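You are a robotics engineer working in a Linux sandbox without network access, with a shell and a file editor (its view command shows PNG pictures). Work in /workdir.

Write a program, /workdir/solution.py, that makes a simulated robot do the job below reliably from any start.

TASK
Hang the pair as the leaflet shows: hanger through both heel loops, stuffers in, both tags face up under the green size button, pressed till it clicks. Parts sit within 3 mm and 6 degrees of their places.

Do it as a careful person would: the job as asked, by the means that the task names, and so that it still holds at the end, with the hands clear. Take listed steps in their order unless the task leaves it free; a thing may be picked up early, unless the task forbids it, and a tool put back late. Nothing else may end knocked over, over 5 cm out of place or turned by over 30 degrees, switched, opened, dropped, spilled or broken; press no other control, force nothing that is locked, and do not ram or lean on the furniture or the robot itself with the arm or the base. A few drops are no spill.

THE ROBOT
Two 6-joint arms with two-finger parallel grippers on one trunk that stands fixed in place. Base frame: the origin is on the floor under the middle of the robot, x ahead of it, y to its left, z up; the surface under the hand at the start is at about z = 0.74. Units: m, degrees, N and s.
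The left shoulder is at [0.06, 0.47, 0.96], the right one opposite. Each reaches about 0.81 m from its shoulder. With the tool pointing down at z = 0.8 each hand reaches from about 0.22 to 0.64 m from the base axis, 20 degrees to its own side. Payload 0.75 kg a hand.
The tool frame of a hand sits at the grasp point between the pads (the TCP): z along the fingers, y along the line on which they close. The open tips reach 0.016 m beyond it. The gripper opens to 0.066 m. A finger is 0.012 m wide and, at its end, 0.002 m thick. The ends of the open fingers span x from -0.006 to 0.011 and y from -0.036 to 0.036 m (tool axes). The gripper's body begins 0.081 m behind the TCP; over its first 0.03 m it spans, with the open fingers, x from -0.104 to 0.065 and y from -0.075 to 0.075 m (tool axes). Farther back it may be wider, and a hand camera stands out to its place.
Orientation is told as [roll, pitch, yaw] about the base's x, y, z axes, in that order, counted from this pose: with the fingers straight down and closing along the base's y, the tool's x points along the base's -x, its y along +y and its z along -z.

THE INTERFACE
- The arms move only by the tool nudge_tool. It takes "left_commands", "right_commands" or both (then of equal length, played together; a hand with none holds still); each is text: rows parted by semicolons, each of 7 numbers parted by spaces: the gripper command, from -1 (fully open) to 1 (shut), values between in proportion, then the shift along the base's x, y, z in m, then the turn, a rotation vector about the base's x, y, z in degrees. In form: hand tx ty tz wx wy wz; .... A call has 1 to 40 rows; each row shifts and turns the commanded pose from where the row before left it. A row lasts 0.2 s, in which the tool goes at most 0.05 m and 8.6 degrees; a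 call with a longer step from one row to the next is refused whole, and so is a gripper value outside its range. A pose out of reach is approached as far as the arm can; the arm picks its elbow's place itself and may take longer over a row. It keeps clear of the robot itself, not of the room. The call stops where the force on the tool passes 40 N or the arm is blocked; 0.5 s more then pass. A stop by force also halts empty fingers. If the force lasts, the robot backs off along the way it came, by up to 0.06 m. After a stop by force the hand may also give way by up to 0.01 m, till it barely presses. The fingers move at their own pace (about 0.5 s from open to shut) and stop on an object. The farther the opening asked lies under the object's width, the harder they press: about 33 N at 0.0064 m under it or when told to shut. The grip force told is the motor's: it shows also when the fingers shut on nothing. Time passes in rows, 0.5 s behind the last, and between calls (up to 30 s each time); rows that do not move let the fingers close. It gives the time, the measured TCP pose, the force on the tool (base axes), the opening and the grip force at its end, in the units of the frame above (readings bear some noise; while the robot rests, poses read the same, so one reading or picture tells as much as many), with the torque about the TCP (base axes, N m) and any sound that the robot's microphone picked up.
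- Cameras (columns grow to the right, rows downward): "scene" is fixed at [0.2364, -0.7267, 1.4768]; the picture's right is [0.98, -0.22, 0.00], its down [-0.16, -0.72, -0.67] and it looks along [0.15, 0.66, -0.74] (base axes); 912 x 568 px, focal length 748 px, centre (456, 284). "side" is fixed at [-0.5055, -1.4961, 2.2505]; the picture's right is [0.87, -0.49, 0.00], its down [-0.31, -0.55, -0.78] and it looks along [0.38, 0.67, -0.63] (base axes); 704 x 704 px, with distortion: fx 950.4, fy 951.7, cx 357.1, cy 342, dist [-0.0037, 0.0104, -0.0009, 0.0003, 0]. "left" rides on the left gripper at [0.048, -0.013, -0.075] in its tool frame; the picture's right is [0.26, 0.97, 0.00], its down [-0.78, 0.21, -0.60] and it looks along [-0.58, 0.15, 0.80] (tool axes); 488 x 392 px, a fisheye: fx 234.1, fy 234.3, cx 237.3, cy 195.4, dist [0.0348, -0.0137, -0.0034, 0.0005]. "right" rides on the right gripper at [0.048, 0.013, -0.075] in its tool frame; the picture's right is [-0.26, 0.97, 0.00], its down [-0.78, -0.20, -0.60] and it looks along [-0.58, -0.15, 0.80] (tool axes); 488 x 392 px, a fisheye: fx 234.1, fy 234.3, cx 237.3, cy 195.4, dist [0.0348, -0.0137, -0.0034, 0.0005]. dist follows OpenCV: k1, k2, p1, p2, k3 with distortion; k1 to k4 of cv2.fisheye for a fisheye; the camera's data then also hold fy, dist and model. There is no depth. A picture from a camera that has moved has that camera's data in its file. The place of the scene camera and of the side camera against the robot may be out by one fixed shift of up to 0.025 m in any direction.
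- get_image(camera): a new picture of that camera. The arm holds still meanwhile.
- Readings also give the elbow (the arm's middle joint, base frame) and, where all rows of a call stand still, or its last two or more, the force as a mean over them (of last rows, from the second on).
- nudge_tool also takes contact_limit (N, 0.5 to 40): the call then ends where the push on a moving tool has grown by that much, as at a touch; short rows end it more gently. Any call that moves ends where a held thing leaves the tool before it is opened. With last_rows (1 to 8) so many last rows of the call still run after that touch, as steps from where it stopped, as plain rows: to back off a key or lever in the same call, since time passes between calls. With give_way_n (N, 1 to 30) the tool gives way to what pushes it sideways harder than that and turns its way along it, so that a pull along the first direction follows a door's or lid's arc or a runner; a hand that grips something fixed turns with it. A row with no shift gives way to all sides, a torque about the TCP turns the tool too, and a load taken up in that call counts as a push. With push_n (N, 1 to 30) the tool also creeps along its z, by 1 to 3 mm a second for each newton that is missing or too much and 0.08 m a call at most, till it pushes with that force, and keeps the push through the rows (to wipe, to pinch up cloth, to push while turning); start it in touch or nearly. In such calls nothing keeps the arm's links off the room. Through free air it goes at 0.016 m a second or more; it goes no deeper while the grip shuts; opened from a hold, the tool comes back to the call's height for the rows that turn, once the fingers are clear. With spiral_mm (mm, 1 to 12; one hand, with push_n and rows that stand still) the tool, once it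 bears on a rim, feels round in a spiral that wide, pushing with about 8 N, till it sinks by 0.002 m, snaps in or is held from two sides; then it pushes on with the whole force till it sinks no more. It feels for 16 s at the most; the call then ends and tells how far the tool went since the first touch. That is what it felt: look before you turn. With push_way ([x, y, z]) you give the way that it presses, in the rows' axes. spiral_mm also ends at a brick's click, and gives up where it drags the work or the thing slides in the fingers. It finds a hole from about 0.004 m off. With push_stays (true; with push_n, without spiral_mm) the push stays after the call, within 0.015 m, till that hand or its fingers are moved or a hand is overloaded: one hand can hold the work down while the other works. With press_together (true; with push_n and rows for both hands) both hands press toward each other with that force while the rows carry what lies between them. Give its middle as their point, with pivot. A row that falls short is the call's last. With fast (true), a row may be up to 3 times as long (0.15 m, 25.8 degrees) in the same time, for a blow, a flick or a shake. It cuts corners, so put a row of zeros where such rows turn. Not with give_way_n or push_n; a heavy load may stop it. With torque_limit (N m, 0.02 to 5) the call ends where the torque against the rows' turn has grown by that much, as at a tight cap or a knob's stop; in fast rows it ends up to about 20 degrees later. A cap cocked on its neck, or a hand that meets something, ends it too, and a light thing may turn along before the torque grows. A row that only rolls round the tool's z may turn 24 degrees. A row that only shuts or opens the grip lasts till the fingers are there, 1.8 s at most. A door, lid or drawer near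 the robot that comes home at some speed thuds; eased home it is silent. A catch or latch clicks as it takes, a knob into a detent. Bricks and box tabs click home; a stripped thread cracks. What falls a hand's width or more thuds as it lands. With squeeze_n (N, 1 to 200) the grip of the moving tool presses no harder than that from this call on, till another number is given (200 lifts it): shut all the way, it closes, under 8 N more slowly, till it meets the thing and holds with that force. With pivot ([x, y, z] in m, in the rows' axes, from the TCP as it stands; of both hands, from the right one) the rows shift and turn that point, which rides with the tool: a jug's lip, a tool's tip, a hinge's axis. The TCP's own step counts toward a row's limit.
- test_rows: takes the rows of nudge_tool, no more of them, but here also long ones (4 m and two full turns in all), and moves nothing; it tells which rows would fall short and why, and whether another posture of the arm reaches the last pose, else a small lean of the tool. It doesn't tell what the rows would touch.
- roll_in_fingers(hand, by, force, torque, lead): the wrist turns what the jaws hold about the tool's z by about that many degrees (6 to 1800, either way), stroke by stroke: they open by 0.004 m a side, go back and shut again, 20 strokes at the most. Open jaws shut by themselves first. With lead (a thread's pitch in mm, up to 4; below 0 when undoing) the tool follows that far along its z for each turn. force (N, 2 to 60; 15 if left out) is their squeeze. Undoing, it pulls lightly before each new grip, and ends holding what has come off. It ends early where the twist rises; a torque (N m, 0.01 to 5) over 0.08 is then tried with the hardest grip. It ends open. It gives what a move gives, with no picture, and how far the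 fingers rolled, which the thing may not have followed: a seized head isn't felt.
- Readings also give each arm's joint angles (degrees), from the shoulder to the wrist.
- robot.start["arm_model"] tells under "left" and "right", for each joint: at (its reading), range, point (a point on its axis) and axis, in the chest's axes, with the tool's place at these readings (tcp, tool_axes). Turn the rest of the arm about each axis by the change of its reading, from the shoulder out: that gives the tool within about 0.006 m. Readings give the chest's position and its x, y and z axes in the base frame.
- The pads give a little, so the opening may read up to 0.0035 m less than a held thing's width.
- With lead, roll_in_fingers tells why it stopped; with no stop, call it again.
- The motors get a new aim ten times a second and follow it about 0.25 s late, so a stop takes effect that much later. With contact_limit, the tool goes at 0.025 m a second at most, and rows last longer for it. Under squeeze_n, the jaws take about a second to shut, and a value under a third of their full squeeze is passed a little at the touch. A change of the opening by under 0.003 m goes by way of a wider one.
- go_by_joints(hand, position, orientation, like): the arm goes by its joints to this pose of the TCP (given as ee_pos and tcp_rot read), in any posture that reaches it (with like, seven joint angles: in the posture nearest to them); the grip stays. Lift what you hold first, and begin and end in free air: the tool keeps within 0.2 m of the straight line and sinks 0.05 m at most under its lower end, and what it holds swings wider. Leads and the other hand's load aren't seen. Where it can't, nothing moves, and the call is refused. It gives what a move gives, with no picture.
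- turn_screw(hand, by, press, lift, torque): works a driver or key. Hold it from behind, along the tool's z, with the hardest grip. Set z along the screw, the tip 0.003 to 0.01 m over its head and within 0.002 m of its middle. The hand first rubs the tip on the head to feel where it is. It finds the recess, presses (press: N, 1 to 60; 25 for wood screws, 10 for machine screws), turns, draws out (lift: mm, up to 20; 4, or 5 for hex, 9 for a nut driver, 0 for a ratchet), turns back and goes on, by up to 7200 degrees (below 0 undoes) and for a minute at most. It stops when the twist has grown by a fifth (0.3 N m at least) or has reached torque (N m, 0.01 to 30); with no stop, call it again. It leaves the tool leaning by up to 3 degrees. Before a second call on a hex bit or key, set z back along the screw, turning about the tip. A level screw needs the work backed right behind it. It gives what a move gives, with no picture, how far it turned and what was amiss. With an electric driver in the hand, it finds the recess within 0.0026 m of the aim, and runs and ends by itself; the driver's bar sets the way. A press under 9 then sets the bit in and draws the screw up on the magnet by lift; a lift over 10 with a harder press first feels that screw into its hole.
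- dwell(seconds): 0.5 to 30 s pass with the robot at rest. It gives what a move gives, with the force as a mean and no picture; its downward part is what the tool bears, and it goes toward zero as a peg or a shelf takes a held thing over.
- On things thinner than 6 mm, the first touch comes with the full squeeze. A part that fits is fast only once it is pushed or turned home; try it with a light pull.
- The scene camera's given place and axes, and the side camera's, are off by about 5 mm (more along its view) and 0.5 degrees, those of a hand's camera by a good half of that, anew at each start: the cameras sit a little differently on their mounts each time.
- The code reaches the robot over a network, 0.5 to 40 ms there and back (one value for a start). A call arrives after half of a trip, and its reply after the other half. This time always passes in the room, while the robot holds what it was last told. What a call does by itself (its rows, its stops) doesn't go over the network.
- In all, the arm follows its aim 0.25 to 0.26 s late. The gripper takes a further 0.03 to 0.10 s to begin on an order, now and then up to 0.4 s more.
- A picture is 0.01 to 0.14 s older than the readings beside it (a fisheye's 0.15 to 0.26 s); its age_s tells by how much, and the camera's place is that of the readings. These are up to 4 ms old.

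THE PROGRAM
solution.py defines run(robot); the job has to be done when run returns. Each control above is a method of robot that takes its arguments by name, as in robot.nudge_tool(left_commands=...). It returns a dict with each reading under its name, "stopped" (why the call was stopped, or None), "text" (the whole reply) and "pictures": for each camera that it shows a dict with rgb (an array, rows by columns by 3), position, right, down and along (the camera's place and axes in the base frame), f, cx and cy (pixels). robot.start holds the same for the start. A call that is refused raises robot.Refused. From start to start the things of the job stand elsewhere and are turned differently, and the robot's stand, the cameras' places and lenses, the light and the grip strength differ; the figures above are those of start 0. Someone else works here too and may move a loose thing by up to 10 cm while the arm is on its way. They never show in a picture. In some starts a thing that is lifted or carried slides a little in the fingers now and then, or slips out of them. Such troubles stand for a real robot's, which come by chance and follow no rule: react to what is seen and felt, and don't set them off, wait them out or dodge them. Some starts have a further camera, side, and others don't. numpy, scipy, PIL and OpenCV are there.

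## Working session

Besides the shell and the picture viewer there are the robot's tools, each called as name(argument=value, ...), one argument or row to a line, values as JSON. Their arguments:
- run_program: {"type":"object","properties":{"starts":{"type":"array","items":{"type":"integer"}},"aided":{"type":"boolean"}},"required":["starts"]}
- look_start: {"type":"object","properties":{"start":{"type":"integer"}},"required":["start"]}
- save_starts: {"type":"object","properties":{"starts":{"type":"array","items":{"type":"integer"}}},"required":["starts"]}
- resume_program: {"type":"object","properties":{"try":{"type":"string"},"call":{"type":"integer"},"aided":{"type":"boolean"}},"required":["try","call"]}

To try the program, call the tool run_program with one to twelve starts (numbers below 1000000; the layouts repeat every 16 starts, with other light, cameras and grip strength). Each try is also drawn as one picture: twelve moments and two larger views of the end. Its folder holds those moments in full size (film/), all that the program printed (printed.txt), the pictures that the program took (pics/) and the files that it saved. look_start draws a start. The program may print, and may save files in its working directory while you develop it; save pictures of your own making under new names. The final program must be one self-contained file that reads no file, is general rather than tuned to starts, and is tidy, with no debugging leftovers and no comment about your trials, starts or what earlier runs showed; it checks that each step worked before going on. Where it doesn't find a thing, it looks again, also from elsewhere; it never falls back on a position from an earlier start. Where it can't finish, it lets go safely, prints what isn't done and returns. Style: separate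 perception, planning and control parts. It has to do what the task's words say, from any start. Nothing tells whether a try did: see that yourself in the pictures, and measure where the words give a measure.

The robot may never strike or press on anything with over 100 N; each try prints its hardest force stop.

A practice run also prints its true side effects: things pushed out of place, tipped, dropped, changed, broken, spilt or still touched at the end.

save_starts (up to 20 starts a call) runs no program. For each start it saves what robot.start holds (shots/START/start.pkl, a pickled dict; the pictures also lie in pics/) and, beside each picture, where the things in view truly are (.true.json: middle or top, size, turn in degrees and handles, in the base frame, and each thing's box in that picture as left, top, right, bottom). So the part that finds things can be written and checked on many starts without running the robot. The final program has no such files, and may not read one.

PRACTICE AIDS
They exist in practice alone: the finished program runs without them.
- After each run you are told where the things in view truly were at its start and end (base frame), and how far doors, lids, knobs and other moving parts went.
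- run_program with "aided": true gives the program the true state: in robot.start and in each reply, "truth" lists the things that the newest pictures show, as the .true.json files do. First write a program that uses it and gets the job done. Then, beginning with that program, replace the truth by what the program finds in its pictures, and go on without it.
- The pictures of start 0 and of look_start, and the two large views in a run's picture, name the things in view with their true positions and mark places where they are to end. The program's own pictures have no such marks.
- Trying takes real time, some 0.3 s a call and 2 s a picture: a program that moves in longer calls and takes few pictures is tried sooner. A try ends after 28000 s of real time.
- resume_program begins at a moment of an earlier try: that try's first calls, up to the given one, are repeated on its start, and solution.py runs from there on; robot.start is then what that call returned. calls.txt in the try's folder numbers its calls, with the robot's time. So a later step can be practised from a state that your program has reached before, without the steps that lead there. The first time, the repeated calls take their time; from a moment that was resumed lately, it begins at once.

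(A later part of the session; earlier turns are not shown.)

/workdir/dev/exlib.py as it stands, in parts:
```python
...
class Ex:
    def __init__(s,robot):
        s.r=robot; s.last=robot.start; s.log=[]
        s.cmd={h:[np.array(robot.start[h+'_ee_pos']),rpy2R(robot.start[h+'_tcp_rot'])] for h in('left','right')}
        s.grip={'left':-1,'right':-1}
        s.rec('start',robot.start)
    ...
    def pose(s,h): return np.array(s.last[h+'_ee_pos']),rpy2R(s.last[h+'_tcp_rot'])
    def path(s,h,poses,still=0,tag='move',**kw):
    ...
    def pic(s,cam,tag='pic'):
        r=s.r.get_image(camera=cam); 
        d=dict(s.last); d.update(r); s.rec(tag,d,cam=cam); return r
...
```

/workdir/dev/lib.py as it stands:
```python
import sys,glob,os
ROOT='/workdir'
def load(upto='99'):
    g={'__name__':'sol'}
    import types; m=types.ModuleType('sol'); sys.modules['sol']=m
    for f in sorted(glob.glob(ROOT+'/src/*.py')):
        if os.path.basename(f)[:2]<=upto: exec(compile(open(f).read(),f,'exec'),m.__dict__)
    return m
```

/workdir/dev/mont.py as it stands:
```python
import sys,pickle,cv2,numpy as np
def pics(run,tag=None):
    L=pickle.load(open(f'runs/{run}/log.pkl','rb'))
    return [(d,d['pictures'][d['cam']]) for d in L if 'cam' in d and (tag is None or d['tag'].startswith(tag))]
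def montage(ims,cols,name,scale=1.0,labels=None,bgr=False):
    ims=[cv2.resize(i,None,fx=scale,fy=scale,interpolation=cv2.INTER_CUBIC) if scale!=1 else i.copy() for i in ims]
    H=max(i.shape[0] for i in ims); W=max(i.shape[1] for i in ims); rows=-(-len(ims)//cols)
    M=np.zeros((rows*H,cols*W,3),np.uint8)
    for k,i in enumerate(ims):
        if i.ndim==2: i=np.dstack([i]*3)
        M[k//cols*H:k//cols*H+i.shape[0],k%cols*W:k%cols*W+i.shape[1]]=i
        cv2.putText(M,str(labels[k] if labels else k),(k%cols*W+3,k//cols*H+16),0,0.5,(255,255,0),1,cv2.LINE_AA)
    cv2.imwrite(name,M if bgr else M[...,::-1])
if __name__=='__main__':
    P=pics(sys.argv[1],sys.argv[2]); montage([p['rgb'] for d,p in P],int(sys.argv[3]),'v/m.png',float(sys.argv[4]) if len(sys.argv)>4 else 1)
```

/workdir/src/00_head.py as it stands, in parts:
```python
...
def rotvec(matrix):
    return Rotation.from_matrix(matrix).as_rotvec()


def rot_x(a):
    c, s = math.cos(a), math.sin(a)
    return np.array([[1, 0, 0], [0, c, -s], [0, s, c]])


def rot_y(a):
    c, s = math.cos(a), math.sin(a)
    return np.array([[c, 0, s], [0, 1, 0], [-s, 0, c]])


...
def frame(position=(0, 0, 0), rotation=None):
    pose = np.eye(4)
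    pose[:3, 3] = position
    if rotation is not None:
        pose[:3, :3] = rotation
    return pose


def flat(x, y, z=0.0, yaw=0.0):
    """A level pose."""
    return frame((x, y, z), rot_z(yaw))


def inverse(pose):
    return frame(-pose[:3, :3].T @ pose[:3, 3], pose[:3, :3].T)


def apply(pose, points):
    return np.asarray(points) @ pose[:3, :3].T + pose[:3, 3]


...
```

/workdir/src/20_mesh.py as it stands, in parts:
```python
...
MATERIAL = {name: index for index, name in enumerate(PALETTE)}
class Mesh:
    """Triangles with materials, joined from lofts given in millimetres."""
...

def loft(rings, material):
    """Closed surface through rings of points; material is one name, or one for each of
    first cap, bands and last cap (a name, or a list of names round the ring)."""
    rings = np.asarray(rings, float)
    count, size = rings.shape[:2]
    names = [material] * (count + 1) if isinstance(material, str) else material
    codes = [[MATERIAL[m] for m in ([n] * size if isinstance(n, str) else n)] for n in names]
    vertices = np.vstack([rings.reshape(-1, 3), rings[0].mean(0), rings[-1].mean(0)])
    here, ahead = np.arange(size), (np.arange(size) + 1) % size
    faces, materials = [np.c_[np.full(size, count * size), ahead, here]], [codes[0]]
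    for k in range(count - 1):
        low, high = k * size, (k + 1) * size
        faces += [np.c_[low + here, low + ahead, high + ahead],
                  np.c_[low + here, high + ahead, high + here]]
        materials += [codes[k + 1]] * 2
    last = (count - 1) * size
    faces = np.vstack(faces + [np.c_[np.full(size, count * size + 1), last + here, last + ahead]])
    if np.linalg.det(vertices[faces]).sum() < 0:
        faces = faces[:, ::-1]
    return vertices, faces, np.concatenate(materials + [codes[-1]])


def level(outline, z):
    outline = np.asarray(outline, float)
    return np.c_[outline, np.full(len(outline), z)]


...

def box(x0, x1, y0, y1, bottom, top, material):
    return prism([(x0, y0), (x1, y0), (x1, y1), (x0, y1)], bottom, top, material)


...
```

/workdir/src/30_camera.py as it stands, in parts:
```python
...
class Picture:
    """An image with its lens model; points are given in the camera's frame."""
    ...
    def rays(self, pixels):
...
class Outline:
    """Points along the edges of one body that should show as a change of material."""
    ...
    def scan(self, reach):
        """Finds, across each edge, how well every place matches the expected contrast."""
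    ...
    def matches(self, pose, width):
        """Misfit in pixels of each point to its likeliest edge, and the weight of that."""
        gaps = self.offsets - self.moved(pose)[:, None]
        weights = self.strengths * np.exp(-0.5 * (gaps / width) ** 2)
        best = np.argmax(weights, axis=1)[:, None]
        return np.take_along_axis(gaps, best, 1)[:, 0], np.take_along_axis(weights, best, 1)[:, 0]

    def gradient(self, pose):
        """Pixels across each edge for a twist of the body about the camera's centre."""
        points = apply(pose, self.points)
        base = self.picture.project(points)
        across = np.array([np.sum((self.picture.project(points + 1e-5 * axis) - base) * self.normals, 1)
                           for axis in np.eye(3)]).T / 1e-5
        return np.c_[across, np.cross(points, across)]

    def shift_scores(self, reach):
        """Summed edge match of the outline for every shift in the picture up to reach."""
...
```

run_program(
  starts=[0],
)

```text
start 0: the program ran to its end; ended at 50 s after 44 calls; force stops 0; side effects: none; picture: runs/007_start0/film.png
truly, at the start (base frame, m): studded hanger middle [0.297, 0.316, 0.771], turned -97.0 degrees; kraft tag middle [0.294, 0.216, 0.763], turned -97.0 degrees; barcode tag middle [0.285, 0.152, 0.763], turned -97.0 degrees; light blue trainer middle [0.358, -0.362, 0.782], turned 13.0 degrees; pulp stuffer middle [0.355, -0.174, 0.772], turned 108.0 degrees; light blue trainer middle [0.47, 0.087, 0.782], turned 1.0 degrees; pulp stuffer middle [0.251, -0.248, 0.772], turned -116.0 degrees; green size button middle [0.201, 0.334, 0.748], turned -103.0 degrees; shoe strap middle [0.47, 0.096, 0.802], turned to -0.0 degrees (shut 0.0, open 110.0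); yellow size button middle [0.42, 0.22, 0.748], turned -90.0 degrees; tag rest middle [0.298, 0.251, 0.751], turned -97.0 degrees; red size button middle [0.46, 0.28, 0.748], turned -90.0 degrees; shoe strap middle [0.356, -0.353, 0.802], turned to -0.0 degrees (shut 0.0, open 110.0); leaflet middle [0.714, -0.053, 0.873], turned -82.0 degrees
truly, at the end (base frame, m): studded hanger middle [0.297, 0.316, 0.771], turned -97.0 degrees; kraft tag middle [0.294, 0.216, 0.763], turned -97.0 degrees; barcode tag middle [0.285, 0.152, 0.763], turned -97.0 degrees; light blue trainer middle [0.358, -0.362, 0.782], turned 13.0 degrees; pulp stuffer middle [0.355, -0.174, 0.772], turned 108.0 degrees; light blue trainer middle [0.47, 0.087, 0.782], turned 1.0 degrees; pulp stuffer middle [0.251, -0.248, 0.772], turned -116.0 degrees; green size button middle [0.201, 0.334, 0.748], turned -103.0 degrees; shoe strap middle [0.47, 0.096, 0.802], turned to -0.0 degrees (shut 0.0, open 110.0); yellow size button middle [0.42, 0.22, 0.748], turned -90.0 degrees; tag rest middle [0.298, 0.251, 0.751], turned -97.0 degrees; red size button middle [0.46, 0.28, 0.748], turned -90.0 degrees; shoe strap middle [0.356, -0.353, 0.802], turned to -0.0 degrees (shut 0.0, open 110.0); leaflet middle [0.714, -0.053, 0.873], turned -82.0 degrees
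truly, parts that move: shoe strap turns from 0 (shut) to 110 (open) degrees: -0 at the start, -0 to -0 on the way, -0 at the end; shoe strap turns from 0 (shut) to 110 (open) degrees: -0 at the start, -0 to -0 on the way, -0 at the end
8 0.95] err mm [-0.2  0.5  3.9] deg [-0.4 -0.3 -0.7] F [1.4, -1.4, 4.3] gap 0.05 
move left t=9.1 to [0.36 0.08 0.95] err mm [-0.2  0.5  3.7] deg [-0.3 -0.2 -0.6] F [-1.2, 2.6, 2.4] gap 0.033 
move left t=10.8 to [0.36 0.08 0.95] err mm [-0.3  0.6  3.5] deg [-0.3 -0.2 -0.6] F [-1.3, 3.9, 1.0] gap 0.0198 
move left t=12.5 to [0.36 0.08 0.95] err mm [-0.3  0.6  3.4] deg [-0.3 -0.2 -0.7] F [-1.4, 3.2, 0.7] gap 0.0082 
move left t=14.2 to [0.36 0.08 0.95] err mm [-0.4  0.5  3.4] deg [-0.2 -0.2 -0.6] F [-1.3, 4.0, 2.3] gap 0.0002 
move right t=16.4 to [ 0.36 -0.15  0.95] err mm [-0.5 -2.5  6.5] deg [ 0.6 -0.1  0.1] F [-0.2, 2.8, 6.6] gap 0.0659 
move right t=17.9 to [ 0.36 -0.15  0.95] err mm [-1.2 -1.6  5.8] deg [ 0.6 -0.2  0.4] F [1.2, 1.9, 5.9] gap 0.0659 
move right t=19.6 to [ 0.36 -0.15  0.95] err mm [-1.6 -1.2  5.8] deg [ 0.4 -0.3  0.6] F [1.1, -1.1, 3.9] gap 0.0503 
move right t=21.3 to [ 0.36 -0.15  0.95] err mm [-1.9 -1.3  4.9] deg [ 0.4 -0.2  0.5] F [-1.6, -0.1, 3.9] gap 0.0332 
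move right t=23.1 to [ 0.36 -0.15  0.95] err mm [-1.6 -1.4  4.9] deg [ 0.6 -0.3  0.3] F [0.9, -0.5, 4.0] gap 0.0198 
move right t=25.0 to [ 0.36 -0.15  0.95] err mm [-2.4 -1.7  4. ] deg [0.2 0.  0.6] F [-2.4, -1.2, 2.0] gap 0.008 
move right t=26.5 to [ 0.36 -0.15  0.95] err mm [-2.2 -1.6  3.9] deg [ 0.3 -0.1  0.6] F [-1.4, -5.1, 2.8] gap 0.0001 
move right t=28.6 to [ 0.33 -0.3   1.  ] err mm [-2.5 -2.  -4.8] deg [-0.6  0.9  0.2] F [-1.2, 0.4, -9.1] gap 0.0661 
move left t=30.6 to [0.33 0.08 0.95] err mm [-1.8  1.4  2.4] deg [-0.1 -0.9 -0. ] F [-10.2, 13.0, -4.4] gap 0.0429 
move right t=35.1 to [0.3286 0.0011 1.0119] err mm [-2.1 -4.7  0.5] deg [-0.   1.   0.8] F [-7.3, -11.3, 0.6] gap 0.0661 
move left t=36.0 to [0.33 0.08 0.95] err mm [-1.5  0.7  3.7] deg [-0.2 -0.7 -0. ] F [-7.2, 9.6, -1.4] gap 0.0429 
move left t=37.9 to [0.33 0.08 0.95] err mm [-1.1  2.1  3. ] deg [ 0.4 -0.7 -0.3] F [-9.5, 13.8, -3.9] gap 0.0429 
move left t=39.9 to [0.33 0.08 0.95] err mm [-0.6  2.   3.5] deg [ 1.4 -0.5 -0.2] F [-10.0, 16.3, -3.5] gap 0.0429 
move left t=44.2 to [0.33 0.08 0.95] err mm [-2.1  0.6 -1. ] deg [0.1 0.9 0.2] F [-2.2, 1.2, -1.0] gap 0.0429 
move left t=46.1 to [0.33 0.08 0.95] err mm [-1.7  1.   3.2] deg [-0.   1.6  0.3] F [-8.1, 11.0, -2.1] gap 0.0429 
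move left t=48.0 to [0.33 0.08 0.95] err mm [-0.1  1.9  2.5] deg [0.8 1.8 0.4] F [-7.7, 10.9, -2.1] gap 0.0429 
move left t=50.0 to [0.33 0.08 0.95] err mm [-0.2  2.1  3.1] deg [1.8 1.5 0.4] F [-8.6, 13.7, -4.1] gap 0.0429
```

```bash
cd /workdir && cat > /tmp/a.py <<'E'
import sys; sys.path.insert(0,'dev')
from mont import *
g=lambda i:(255*(i/255.)**0.55).astype(np.uint8)
P=pics('007_start0','gap')
montage([g(p['rgb']) for d,p in P],4,'v/m1.png',1.0)
P=pics('007_start0','other')
montage([g(p['rgb'][:250,100:400]) for d,p in P],4,'v/m2.png',1.6)
E
python /tmp/a.py
```

```text
(no output)
```

View /workdir/v/m1.png

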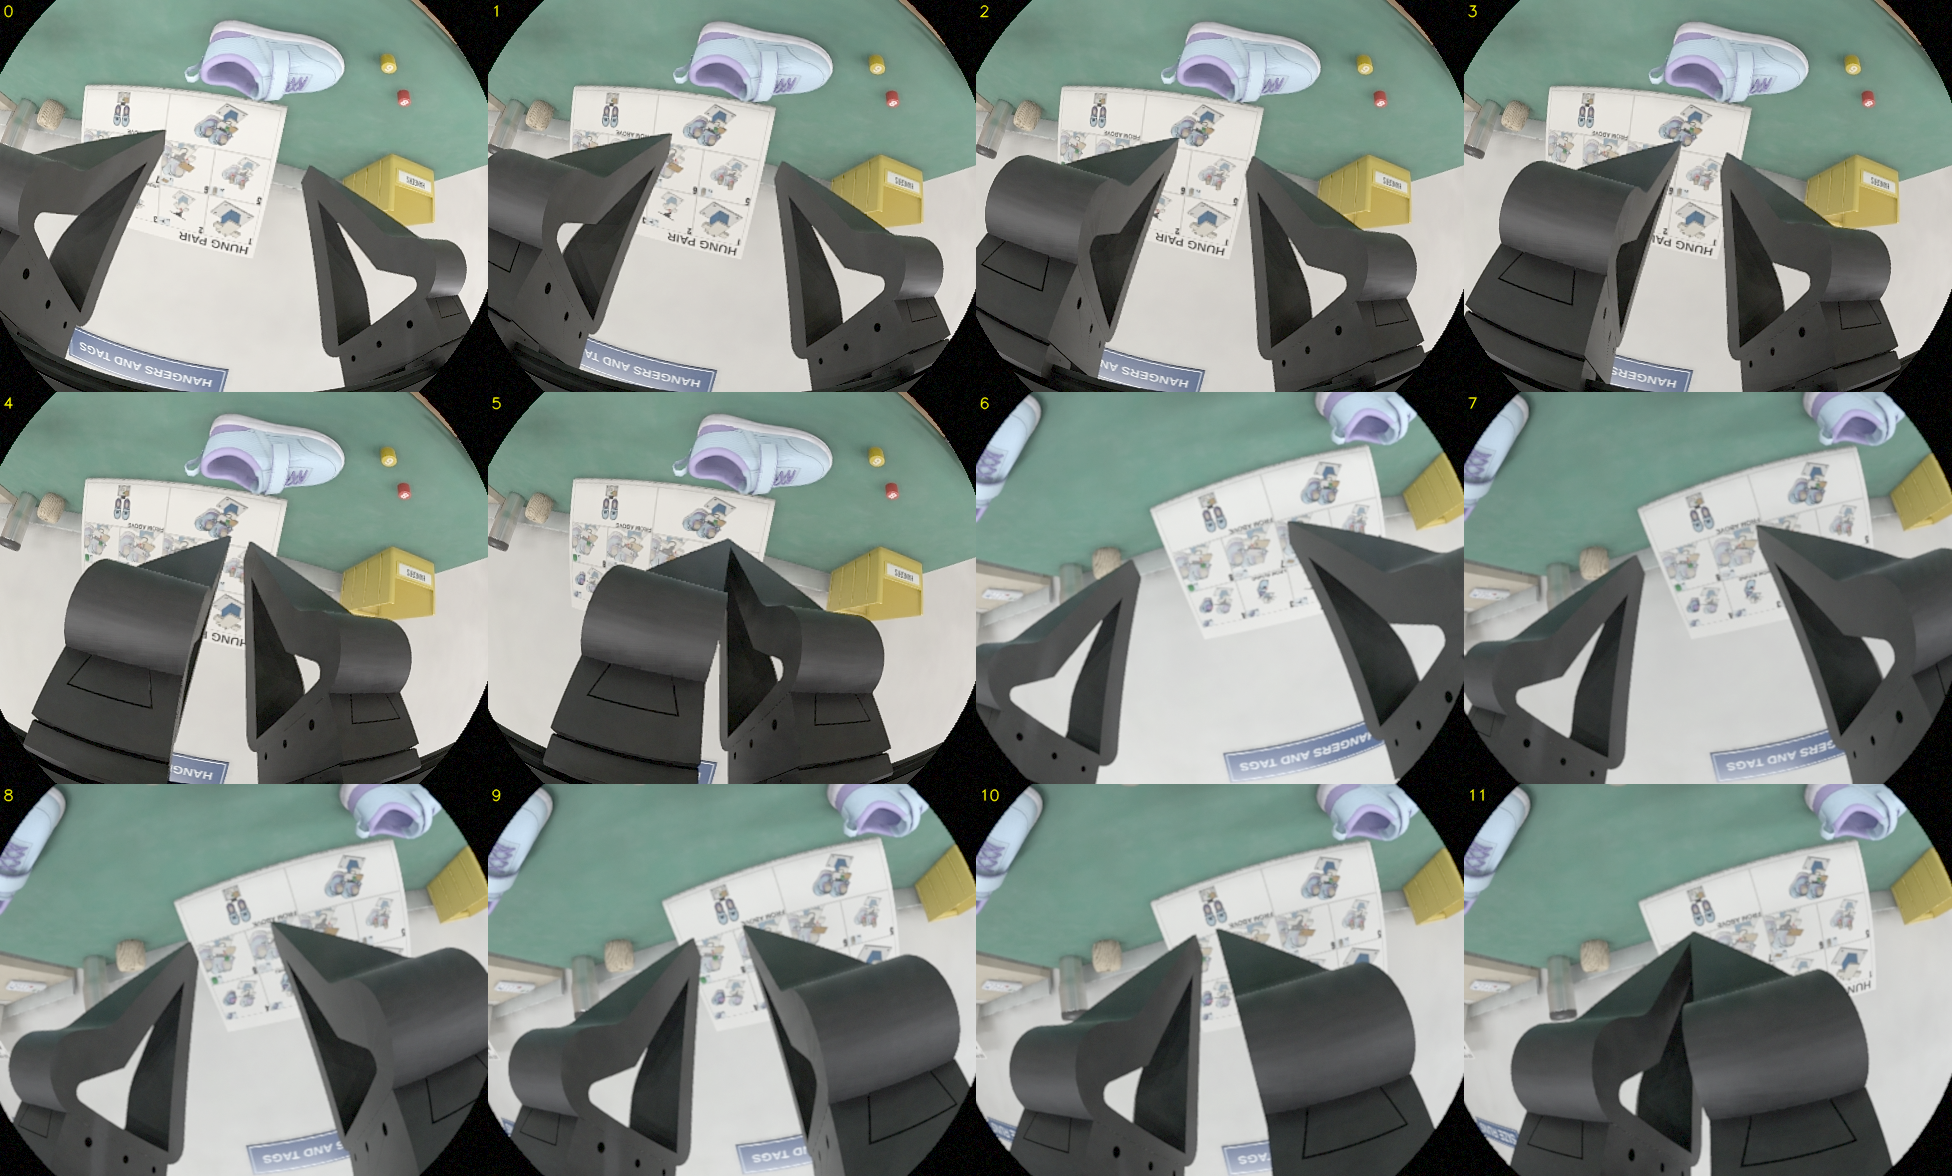

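View /workdir/v/m2.png

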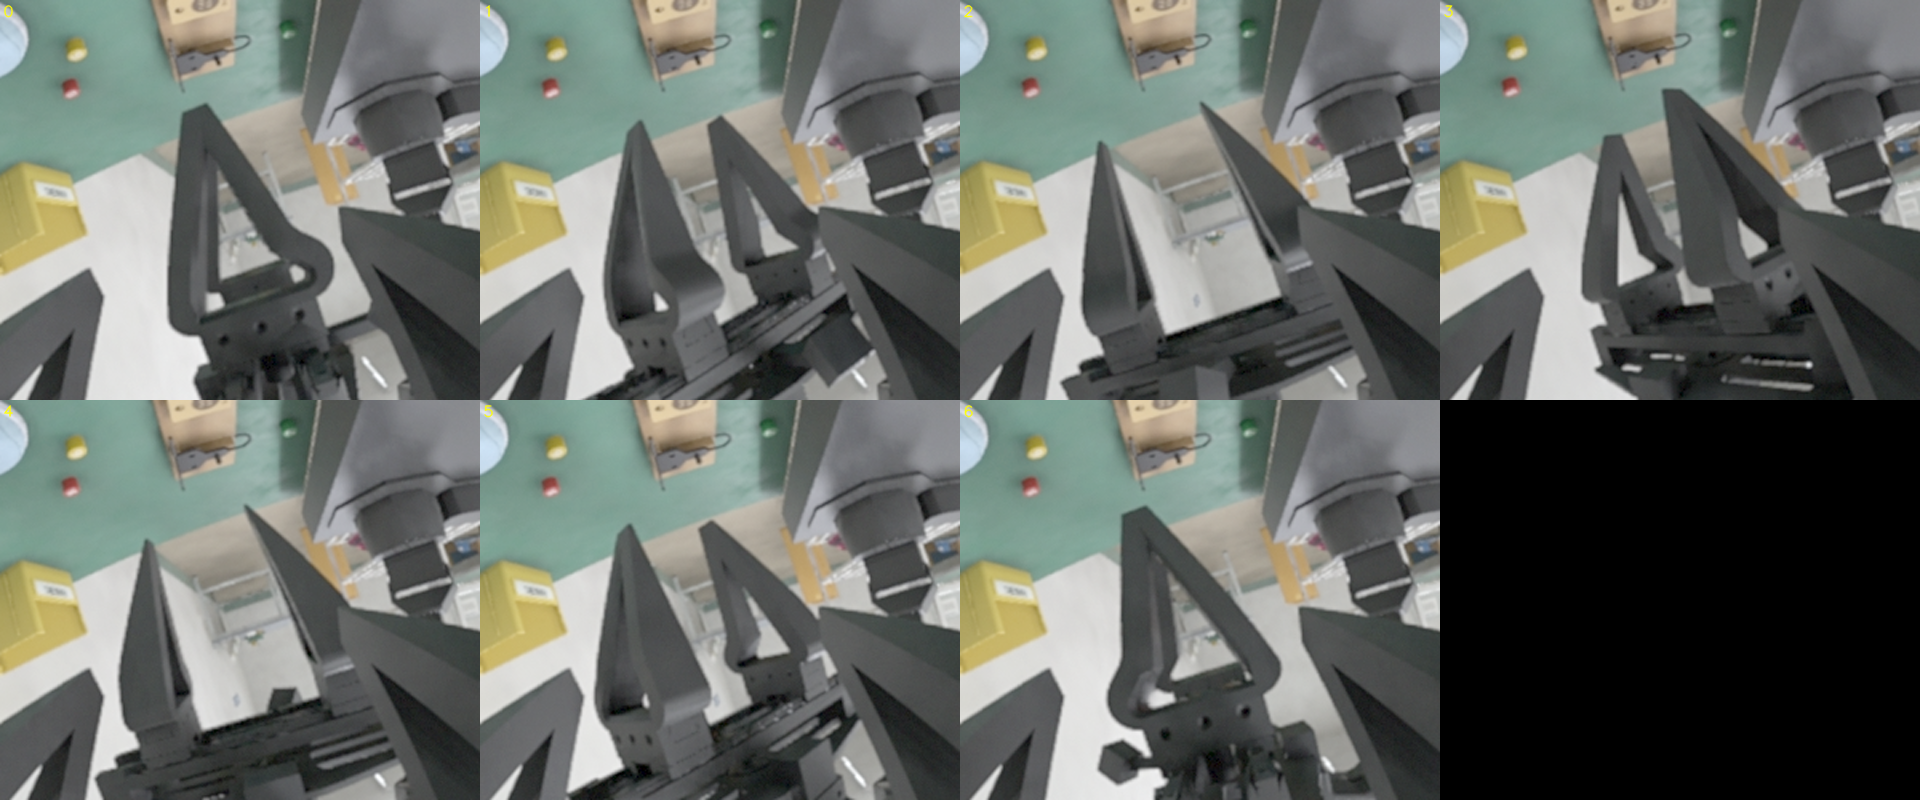

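```bash
cd /workdir && python - <<'E'
import re
s=open('src/20_mesh.py').read()
old=s[s.index('def loft('):s.index('def level(')]
new='''def loft(rings, material, capped=True):
    """Closed surface through rings of points.  The material is one name, or one entry for
    each of first cap, bands and last cap: a name, or a list of names round the ring.  Without
    caps the last ring joins the first."""
    rings = np.asarray(rings, float)
    count, size = rings.shape[:2]
    vertices = rings.reshape(-1, 3)
    here, ahead = np.arange(size), (np.arange(size) + 1) % size
    strips = []
    for k in range(count - 1 if capped else count):
        low, high = k * size, (k + 1) % count * size
        strips.append(np.r_[np.c_[low + here, low + ahead, high + ahead],
                            np.c_[low + here, high + ahead, high + here]])
    if capped:
        vertices = np.vstack([vertices, rings[0].mean(0), rings[-1].mean(0)])
        hub, last = np.full(size, count * size), (count - 1) * size
        strips = [np.c_[hub, ahead, here]] + strips + [np.c_[hub + 1, last + here, last + ahead]]
    names = [material] * len(strips) if isinstance(material, str) else material
    materials = [np.resize([MATERIAL[m] for m in np.atleast_1d(name)], len(strip))
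                 for name, strip in zip(names, strips)]
    faces = np.vstack(strips)
    if np.linalg.det(vertices[faces]).sum() < 0:
        faces = faces[:, ::-1]
    return vertices, faces, np.concatenate(materials)


'''
s=s.replace(old,new)
s=s.replace('''def box(''','''def pierced(outline, hole, bottom, top, material):
    """A plate with a hole; the two outlines have their points in matching order."""
    rings = [level(hole, bottom), level(outline, bottom), level(outline, top), level(hole, top)]
    return loft(rings, material, capped=False)


def box(''',1)
open('src/20_mesh.py','w').write(s)
E
cat > dev/ba.py <<'E'
import sys; sys.path.insert(0,'/workdir/dev')
import lib, pickle, json
S=lib.load('30'); globals().update({k:v for k,v in S.__dict__.items() if not k.startswith('__')})
from mont import pics, montage
from scipy.spatial.transform import Rotation as Rot
def toolpose(d,h):
    return frame(d[h+'_ee_pos'],Rot.from_euler('xyz',d[h+'_tcp_rot'],degrees=True).as_matrix()@np.diag([-1.,1,-1]))
GROUND=flat(0,0,TABLE_Z)
class View:
    def __init__(s,d,p,sig=(0.01,0.06),name=None):
        s.d=d; s.pic=Picture(p); s.pose=s.pic.told_pose.copy(); s.prior=s.pose.copy(); s.sig=sig; s.extra=[]; s.ground=GROUND; s.cam=name or d.get('cam'); s.key=id(s)
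    def bodies(s,B):
        inv=inverse(s.pose); return [(m,inv@T) for m,T in B]
    def outlines(s,B,spacing=3,most=400):
        bb=s.bodies(B); al=bb+s.extra; g=inverse(s.pose)@s.ground
        return [Outline(s.pic,b,al,g,spacing,most) for b in bb],bb
def lock(v,B,reach=40):
    for r in (reach,6):
        O,bb=v.outlines(B); O=[o for o in O if len(o)]
        if not O: return
        sc=sum(o.shift_scores(r) for o in O); sc=cv2.GaussianBlur(sc,(0,0),1.5 if r>10 else .5)
        y,x=np.unravel_index(sc.argmax(),sc.shape); c=np.vstack([o.pixels for o in O]).mean(0)
        a,b=v.pic.rays([c,c+(x-r,y-r)]); v.pose=v.pose@frame((0,0,0),rot(np.cross(b,a)))
def solve(views,build,P,free,widths=(6,4,3,2,1.5,1.2,1),reg=None,verbose=True,most=400,lm=0.0):
    """P dict of floats; free: name->sigma (prior about the start value)"""
    P0=dict(P); names=list(free); n=len(names); keys=list(dict.fromkeys(v.key for v in views))
    for w in widths:
        N=n+6*len(keys); H=np.zeros((N,N)); g=np.zeros(N); tot=0; ss=0; cnt=0
        Bs=[build(P,v) for v in views] if build.__code__.co_argcount==2 else None
        def verts(Q,v): return [apply(T,m.vertices) for m,T in (build(Q,v) if Bs else build(Q))]
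        def jac(v):
            V0=verts(P,v); D=[np.zeros((len(x),3,n)) for x in V0]
            for j,k in enumerate(names):
                Q=dict(P); Q[k]+=0.01
                for d,a,b in zip(D,V0,verts(Q,v)): d[:,:,j]=(b-a)/0.01
            return D
        if not Bs: B=build(P); D=jac(None)
        for iv,v in enumerate(views):
            if Bs: B=Bs[iv]; D=jac(v)
            O,bb=v.outlines(B,most=most); c=n+6*keys.index(v.key); idx=np.r_[np.arange(n),c+np.arange(6)]
            for o,(m,T),d in zip(O,bb,D):
                if not len(o): continue
                o.scan(int(2*w+2)); r,wt=o.matches(T,w); G=o.gradient(T)
                dp=d[o.edges[:,0]]*(1-o.share[:,:,None])+d[o.edges[:,1]]*o.share[:,:,None]
                J=np.c_[np.einsum('ni,nij->nj',G[:,:3]@v.pose[:3,:3].T,dp),-G]
                W=wt/max(w,1)**2
                H[np.ix_(idx,idx)]+=J.T@(J*W[:,None]); g[idx]+=J.T@(W*r); tot+=wt.sum(); ss+=(wt*r*r).sum(); cnt+=len(r)
        for key in keys:
            v=next(v for v in views if v.key==key); c=n+6*keys.index(key)
            e=inverse(v.pose)@v.prior; e=np.r_[e[:3,3],rotvec(e[:3,:3])]; L=1/np.repeat(v.sig,3)**2
            H[c:c+6,c:c+6]+=np.diag(L); g[c:c+6]+=L*e
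        for j,k in enumerate(names): H[j,j]+=1/free[k]**2+lm; g[j]+=(P0[k]-P[k])/free[k]**2
        if reg:
            r0=reg(P); J=np.zeros((len(r0),n))
            for j,k in enumerate(names):
                Q=dict(P); Q[k]+=0.01; J[:,j]=(reg(Q)-r0)/0.01
            H[:n,:n]+=J.T@J; g[:n]-=J.T@r0
        x=np.linalg.solve(H,g)
        for j,k in enumerate(names): P[k]+=x[j]
        for v in views:
            c=n+6*keys.index(v.key); v.pose=v.pose@frame(x[c:c+3],rot(x[c+3:c+6]))
        if verbose: print('w',w,'n',cnt,'weight %.2f rms %.2f'%(tot/cnt,(ss/tot)**.5),flush=True)
    sd=np.sqrt(np.diag(np.linalg.inv(H)))[:n]
    return dict(zip(names,sd))
def show(P,sd=None):
    print('  '.join('%s=%.2f%s'%(k,v,'(%.2f)'%sd[k] if sd and k in sd else '') for k,v in P.items()))
def overlay(v,B,scale=2,size=None,pad=12,gamma=1):
    O,bb=v.outlines(B,2.5,900); pts=[o.pixels for o in O if len(o)]
    if not pts: return np.zeros((10,10,3),np.uint8)
    px=np.vstack(pts); lo=np.maximum(px.min(0)-pad,0).astype(int); hi=np.minimum(px.max(0)+pad,(v.pic.width,v.pic.height)).astype(int)
    if size: scale=size/(hi-lo).max()
    im=cv2.resize(v.pic.rgb[lo[1]:hi[1],lo[0]:hi[0]],None,fx=scale,fy=scale,interpolation=cv2.INTER_CUBIC)
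    if gamma!=1: im=(255*(im/255.)**gamma).astype(np.uint8)
    for o,(m,T) in zip(O,bb):
        if not len(o): continue
        o.scan(4); r,wt=o.matches(T,1.2)
        for p,w in zip((o.pixels-lo+.5)*scale-.5,wt): cv2.circle(im,(int(p[0]*16),int(p[1]*16)),16,(255,255,0) if w>0.3 else (255,0,0),-1,cv2.LINE_AA,4)
    return im
E
cat > dev/fing.py <<'E'
from ba import *
P=dict(xa=-3.,xb=4.5,zt=16.,xc=-22.,zc=-56.,xd=17.,zd=-37.,bx=19.,bz=-50.,br=11.,t0=1.,k=0.3,s=0.04,tmax=20.,xe=22.,xf=-15.,y0=0.)
def finger(P,side):
    pts=[(P['xa'],P['zt']),(P['xb'],P['zt']),(P['xd'],P['zd'])]+[(P['bx']+P['br']*math.cos(a*DEG),P['bz']+P['br']*math.sin(a*DEG)) for a in (70,45,20,-5,-35,-70)]+[(P['xc']+4,P['zc']-5),(P['xc'],P['zc']),(P['xa']+(P['xc']-P['xa'])*(P['zt']-P['zd'])/(P['zt']-P['zc']),P['zd'])]
    pts=np.array(pts); back=P['zt']-pts[:,1]; yin=P['y0']+P['s']*back; yo=yin+P['t0']+P['k']*back; yo[3:-1]=P['tmax']
    r=lambda y:np.c_[pts[:,0],side*y,pts[:,1]]
    return Mesh([loft([r(yin),r(yo)],'black'),box(P['xf'],P['xe'],side*3,side*P['tmax'],-90,-60,'unknown')])
def build(P,v):
    g=v.d[v.cam+'_finger_gap']
    return [(finger(P,s),frame((0,s*g/2,0))) for s in (-1,1)]
if __name__=='__main__':
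    views=[]
    for d,p in pics('007_start0','gap'):
        v=View(d,p,(0.003,0.006)); v.key=v.cam; views.append(v)
    for st in range(1,16):
        d=pickle.load(open(f'shots/{st}/start.pkl','rb'))
        for h in HANDS: views.append(View(d,d['pictures'][h],(0.003,0.006),h))
    for v in views:
        T=toolpose(v.d,v.cam); v.pose=inverse(T)@v.pose; v.prior=v.pose.copy(); v.ground=frame((0,0,0.3),rot_x(math.pi)@rot_y(0.3))
    for h in HANDS:
        A=np.array([v.pose for v in views if v.cam==h]); print(h,A.mean(0).round(5),A.std(0).max())
    montage([overlay(v,build(P,v),1.3,gamma=.6) for v in views[:12:2]],3,'v/m.png')
E
python dev/fing.py
```

```text
left [[ 2.5590e-01 -7.7555e-01 -5.7709e-01  4.8290e-02]
 [ 9.6670e-01  2.0533e-01  1.5274e-01 -1.2500e-02]
 [ 4.0000e-05 -5.9696e-01  8.0227e-01 -7.4430e-02]
 [ 0.0000e+00  0.0000e+00  0.0000e+00  1.0000e+00]] 0.00101664615317483
right [[-2.5601e-01 -7.7566e-01 -5.7690e-01  4.7930e-02]
 [ 9.6667e-01 -2.0540e-01 -1.5282e-01  1.2730e-02]
 [ 4.0000e-05 -5.9679e-01  8.0239e-01 -7.5480e-02]
 [ 0.0000e+00  0.0000e+00  0.0000e+00  1.0000e+00]] 0.0012241079185050284
```

View /workdir/v/m.png

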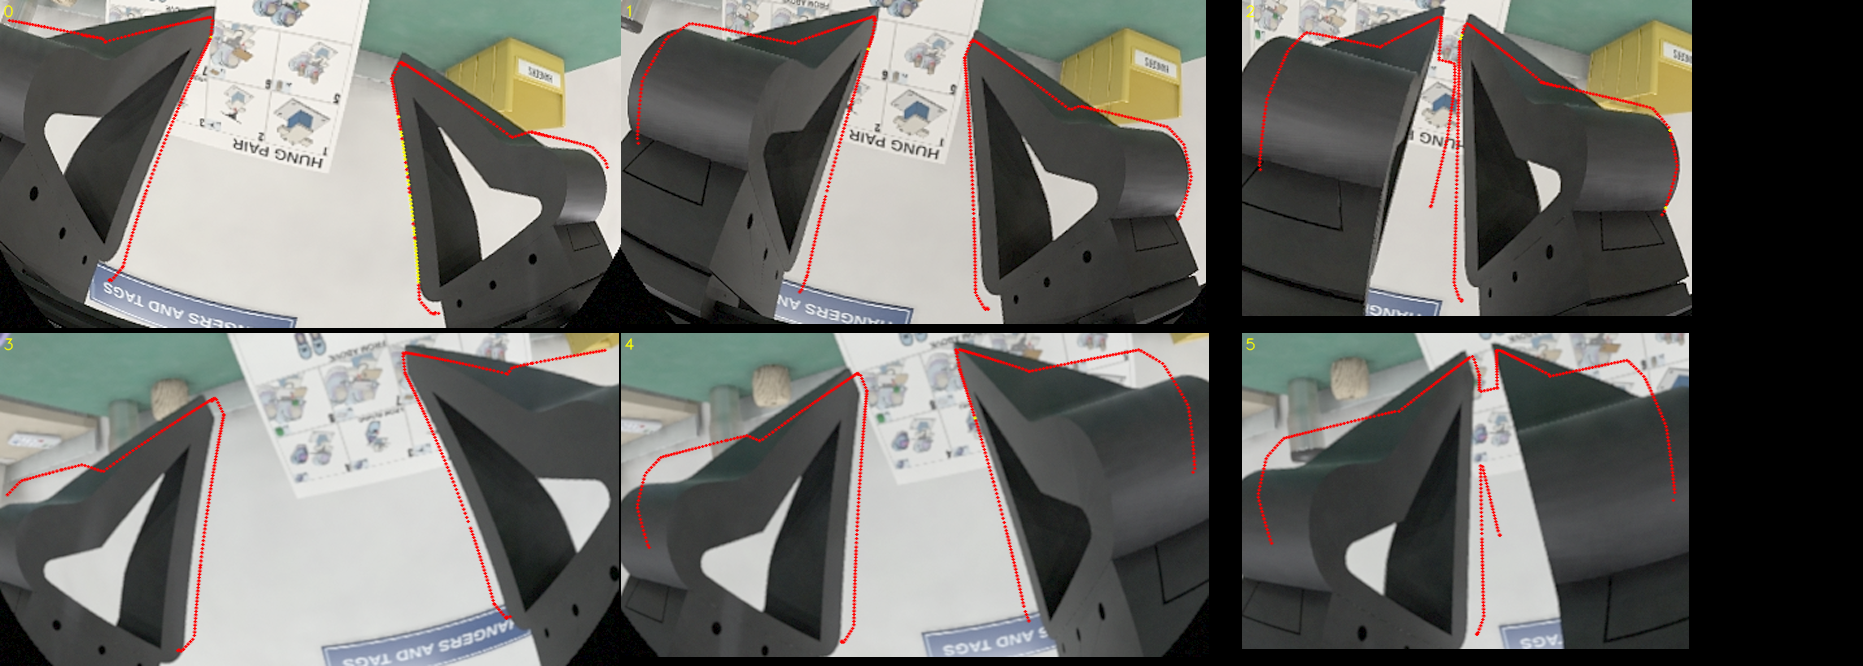

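```bash
cd /workdir && python - <<'E'
s=open('dev/fing.py').read()
a=s.index('P=dict'); b=s.index('def build')
s=s[:a]+'''P=dict(xa=-2.,xb=6.,zt=16.,ka=0.27,xd=21.,zd=-37.,bx=18.,bz=-49.,br=10.,t0=1.,td=17.,s=0.05,tmax=20.,xe=22.,xf=-15.,y0=0.,ze=-57.)
def sections(P):
    rows=[(P['zt'],P['xb'],P['t0']),(P['zd'],P['xd'],P['td'])]+[(P['bz']+P['br']*math.sin(a*DEG),P['bx']+P['br']*math.cos(a*DEG),P['tmax']) for a in (55,30,5,-20,-50)]
    return [(z,P['xa']-P['ka']*(P['zt']-z),x,P['y0']+P['s']*(P['zt']-z),y) for z,x,y in rows]
def finger(P,side):
    rings=[[(x0,side*y0,z),(x1,side*y0,z),(x1,side*y1,z),(x0,side*y1,z)] for z,x0,x1,y0,y1 in sections(P)]
    return Mesh([loft(rings,'black'),box(-24,24,side*3,side*P['tmax'],-90,-53,'unknown')])
'''+s[b:]
a=s.index('    montage(')
s=s[:a]+'''    F={k:3. for k in 'xa xb xd zd bx bz br t0 td tmax y0'.split()}; F.update(ka=.1,s=.05,zt=1.)
    solve(views[:12],build,P,F,(12,10,8,6,4,3,2),most=200)
    sd=solve(views,build,P,F,(8,6,4,3,2,1.5,1.2,1),most=200); show(P,sd)
    print(np.round(sections(P),1).tolist())
    for h in HANDS:
        A=np.array([np.r_[v.pose[:3,3]*1e3,v.prior[:3,3]*1e3,rotvec(v.pose[:3,:3]@v.prior[:3,:3].T)/DEG] for v in views[11:] if v.cam==h]); print(h); print(A.mean(0).round(2)); print(A.std(0).round(2), (A[:,:3]-A[:,3:6]).std(0).round(2))
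    montage([overlay(v,build(P,v),1.3,gamma=.6) for v in views[:12:2]+views[12:18]],3,'v/m.png')
'''
open('dev/fing.py','w').write(s)
E
time python dev/fing.py
```

```text
left [[ 2.5590e-01 -7.7555e-01 -5.7709e-01  4.8290e-02]
 [ 9.6670e-01  2.0533e-01  1.5274e-01 -1.2500e-02]
 [ 4.0000e-05 -5.9696e-01  8.0227e-01 -7.4430e-02]
 [ 0.0000e+00  0.0000e+00  0.0000e+00  1.0000e+00]] 0.00101664615317483
right [[-2.5601e-01 -7.7566e-01 -5.7690e-01  4.7930e-02]
 [ 9.6667e-01 -2.0540e-01 -1.5282e-01  1.2730e-02]
 [ 4.0000e-05 -5.9679e-01  8.0239e-01 -7.5480e-02]
 [ 0.0000e+00  0.0000e+00  0.0000e+00  1.0000e+00]] 0.0012241079185050284
w 12 n 2795 weight 0.21 rms 5.56
w 10 n 2772 weight 0.21 rms 3.48
w 8 n 2848 weight 0.21 rms 2.71
w 6 n 2841 weight 0.21 rms 2.08
w 4 n 2873 weight 0.20 rms 1.56
w 3 n 2884 weight 0.19 rms 1.18
w 2 n 2880 weight 0.19 rms 0.88
w 8 n 10093 weight 0.35 rms 4.31
w 6 n 10085 weight 0.42 rms 1.34
w 4 n 10080 weight 0.42 rms 0.72
w 3 n 10054 weight 0.42 rms 0.51
w 2 n 10054 weight 0.41 rms 0.42
w 1.5 n 10026 weight 0.41 rms 0.37
w 1.2 n 10012 weight 0.41 rms 0.33
w 1 n 10004 weight 0.40 rms 0.30
xa=-1.36(0.51)  xb=8.65(0.51)  zt=15.12(0.48)  ka=0.37(0.00)  xd=19.16(0.51)  zd=-37.84(0.52)  bx=20.14(0.53)  bz=-53.27(0.47)  br=9.31(0.15)  t0=1.53(0.19)  td=24.52(0.23)  s=0.10(0.00)  tmax=21.33(0.15)  xe=22.00  xf=-15.00  y0=-0.05(0.06)  ze=-57.00
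[[15.1, -1.4, 8.6, -0.0, 1.5], [-37.8, -20.7, 19.2, 5.4, 24.5], [-45.6, -23.6, 25.5, 6.2, 21.3], [-48.6, -24.7, 28.2, 6.5, 21.3], [-52.5, -26.1, 29.4, 6.9, 21.3], [-56.5, -27.5, 28.9, 7.3, 21.3], [-60.4, -29.0, 26.1, 7.7, 21.3]]
left
[ 4.777e+01 -1.232e+01 -7.462e+01  4.822e+01 -1.280e+01 -7.435e+01
 -2.300e-01 -0.000e+00 -6.000e-02]
[2.06 1.57 3.49 0.67 0.8  0.28 0.16 0.2  0.14] [2.38 1.78 3.62]
right
[ 4.840e+01  1.229e+01 -7.460e+01  4.813e+01  1.277e+01 -7.564e+01
  2.000e-02 -0.000e+00  8.000e-02]
[2.01 1.53 2.91 0.52 0.4  0.2  0.12 0.18 0.15] [2.06 1.57 2.92]
real	0m18.600s
user	0m17.122s
sys	0m1.408s
```

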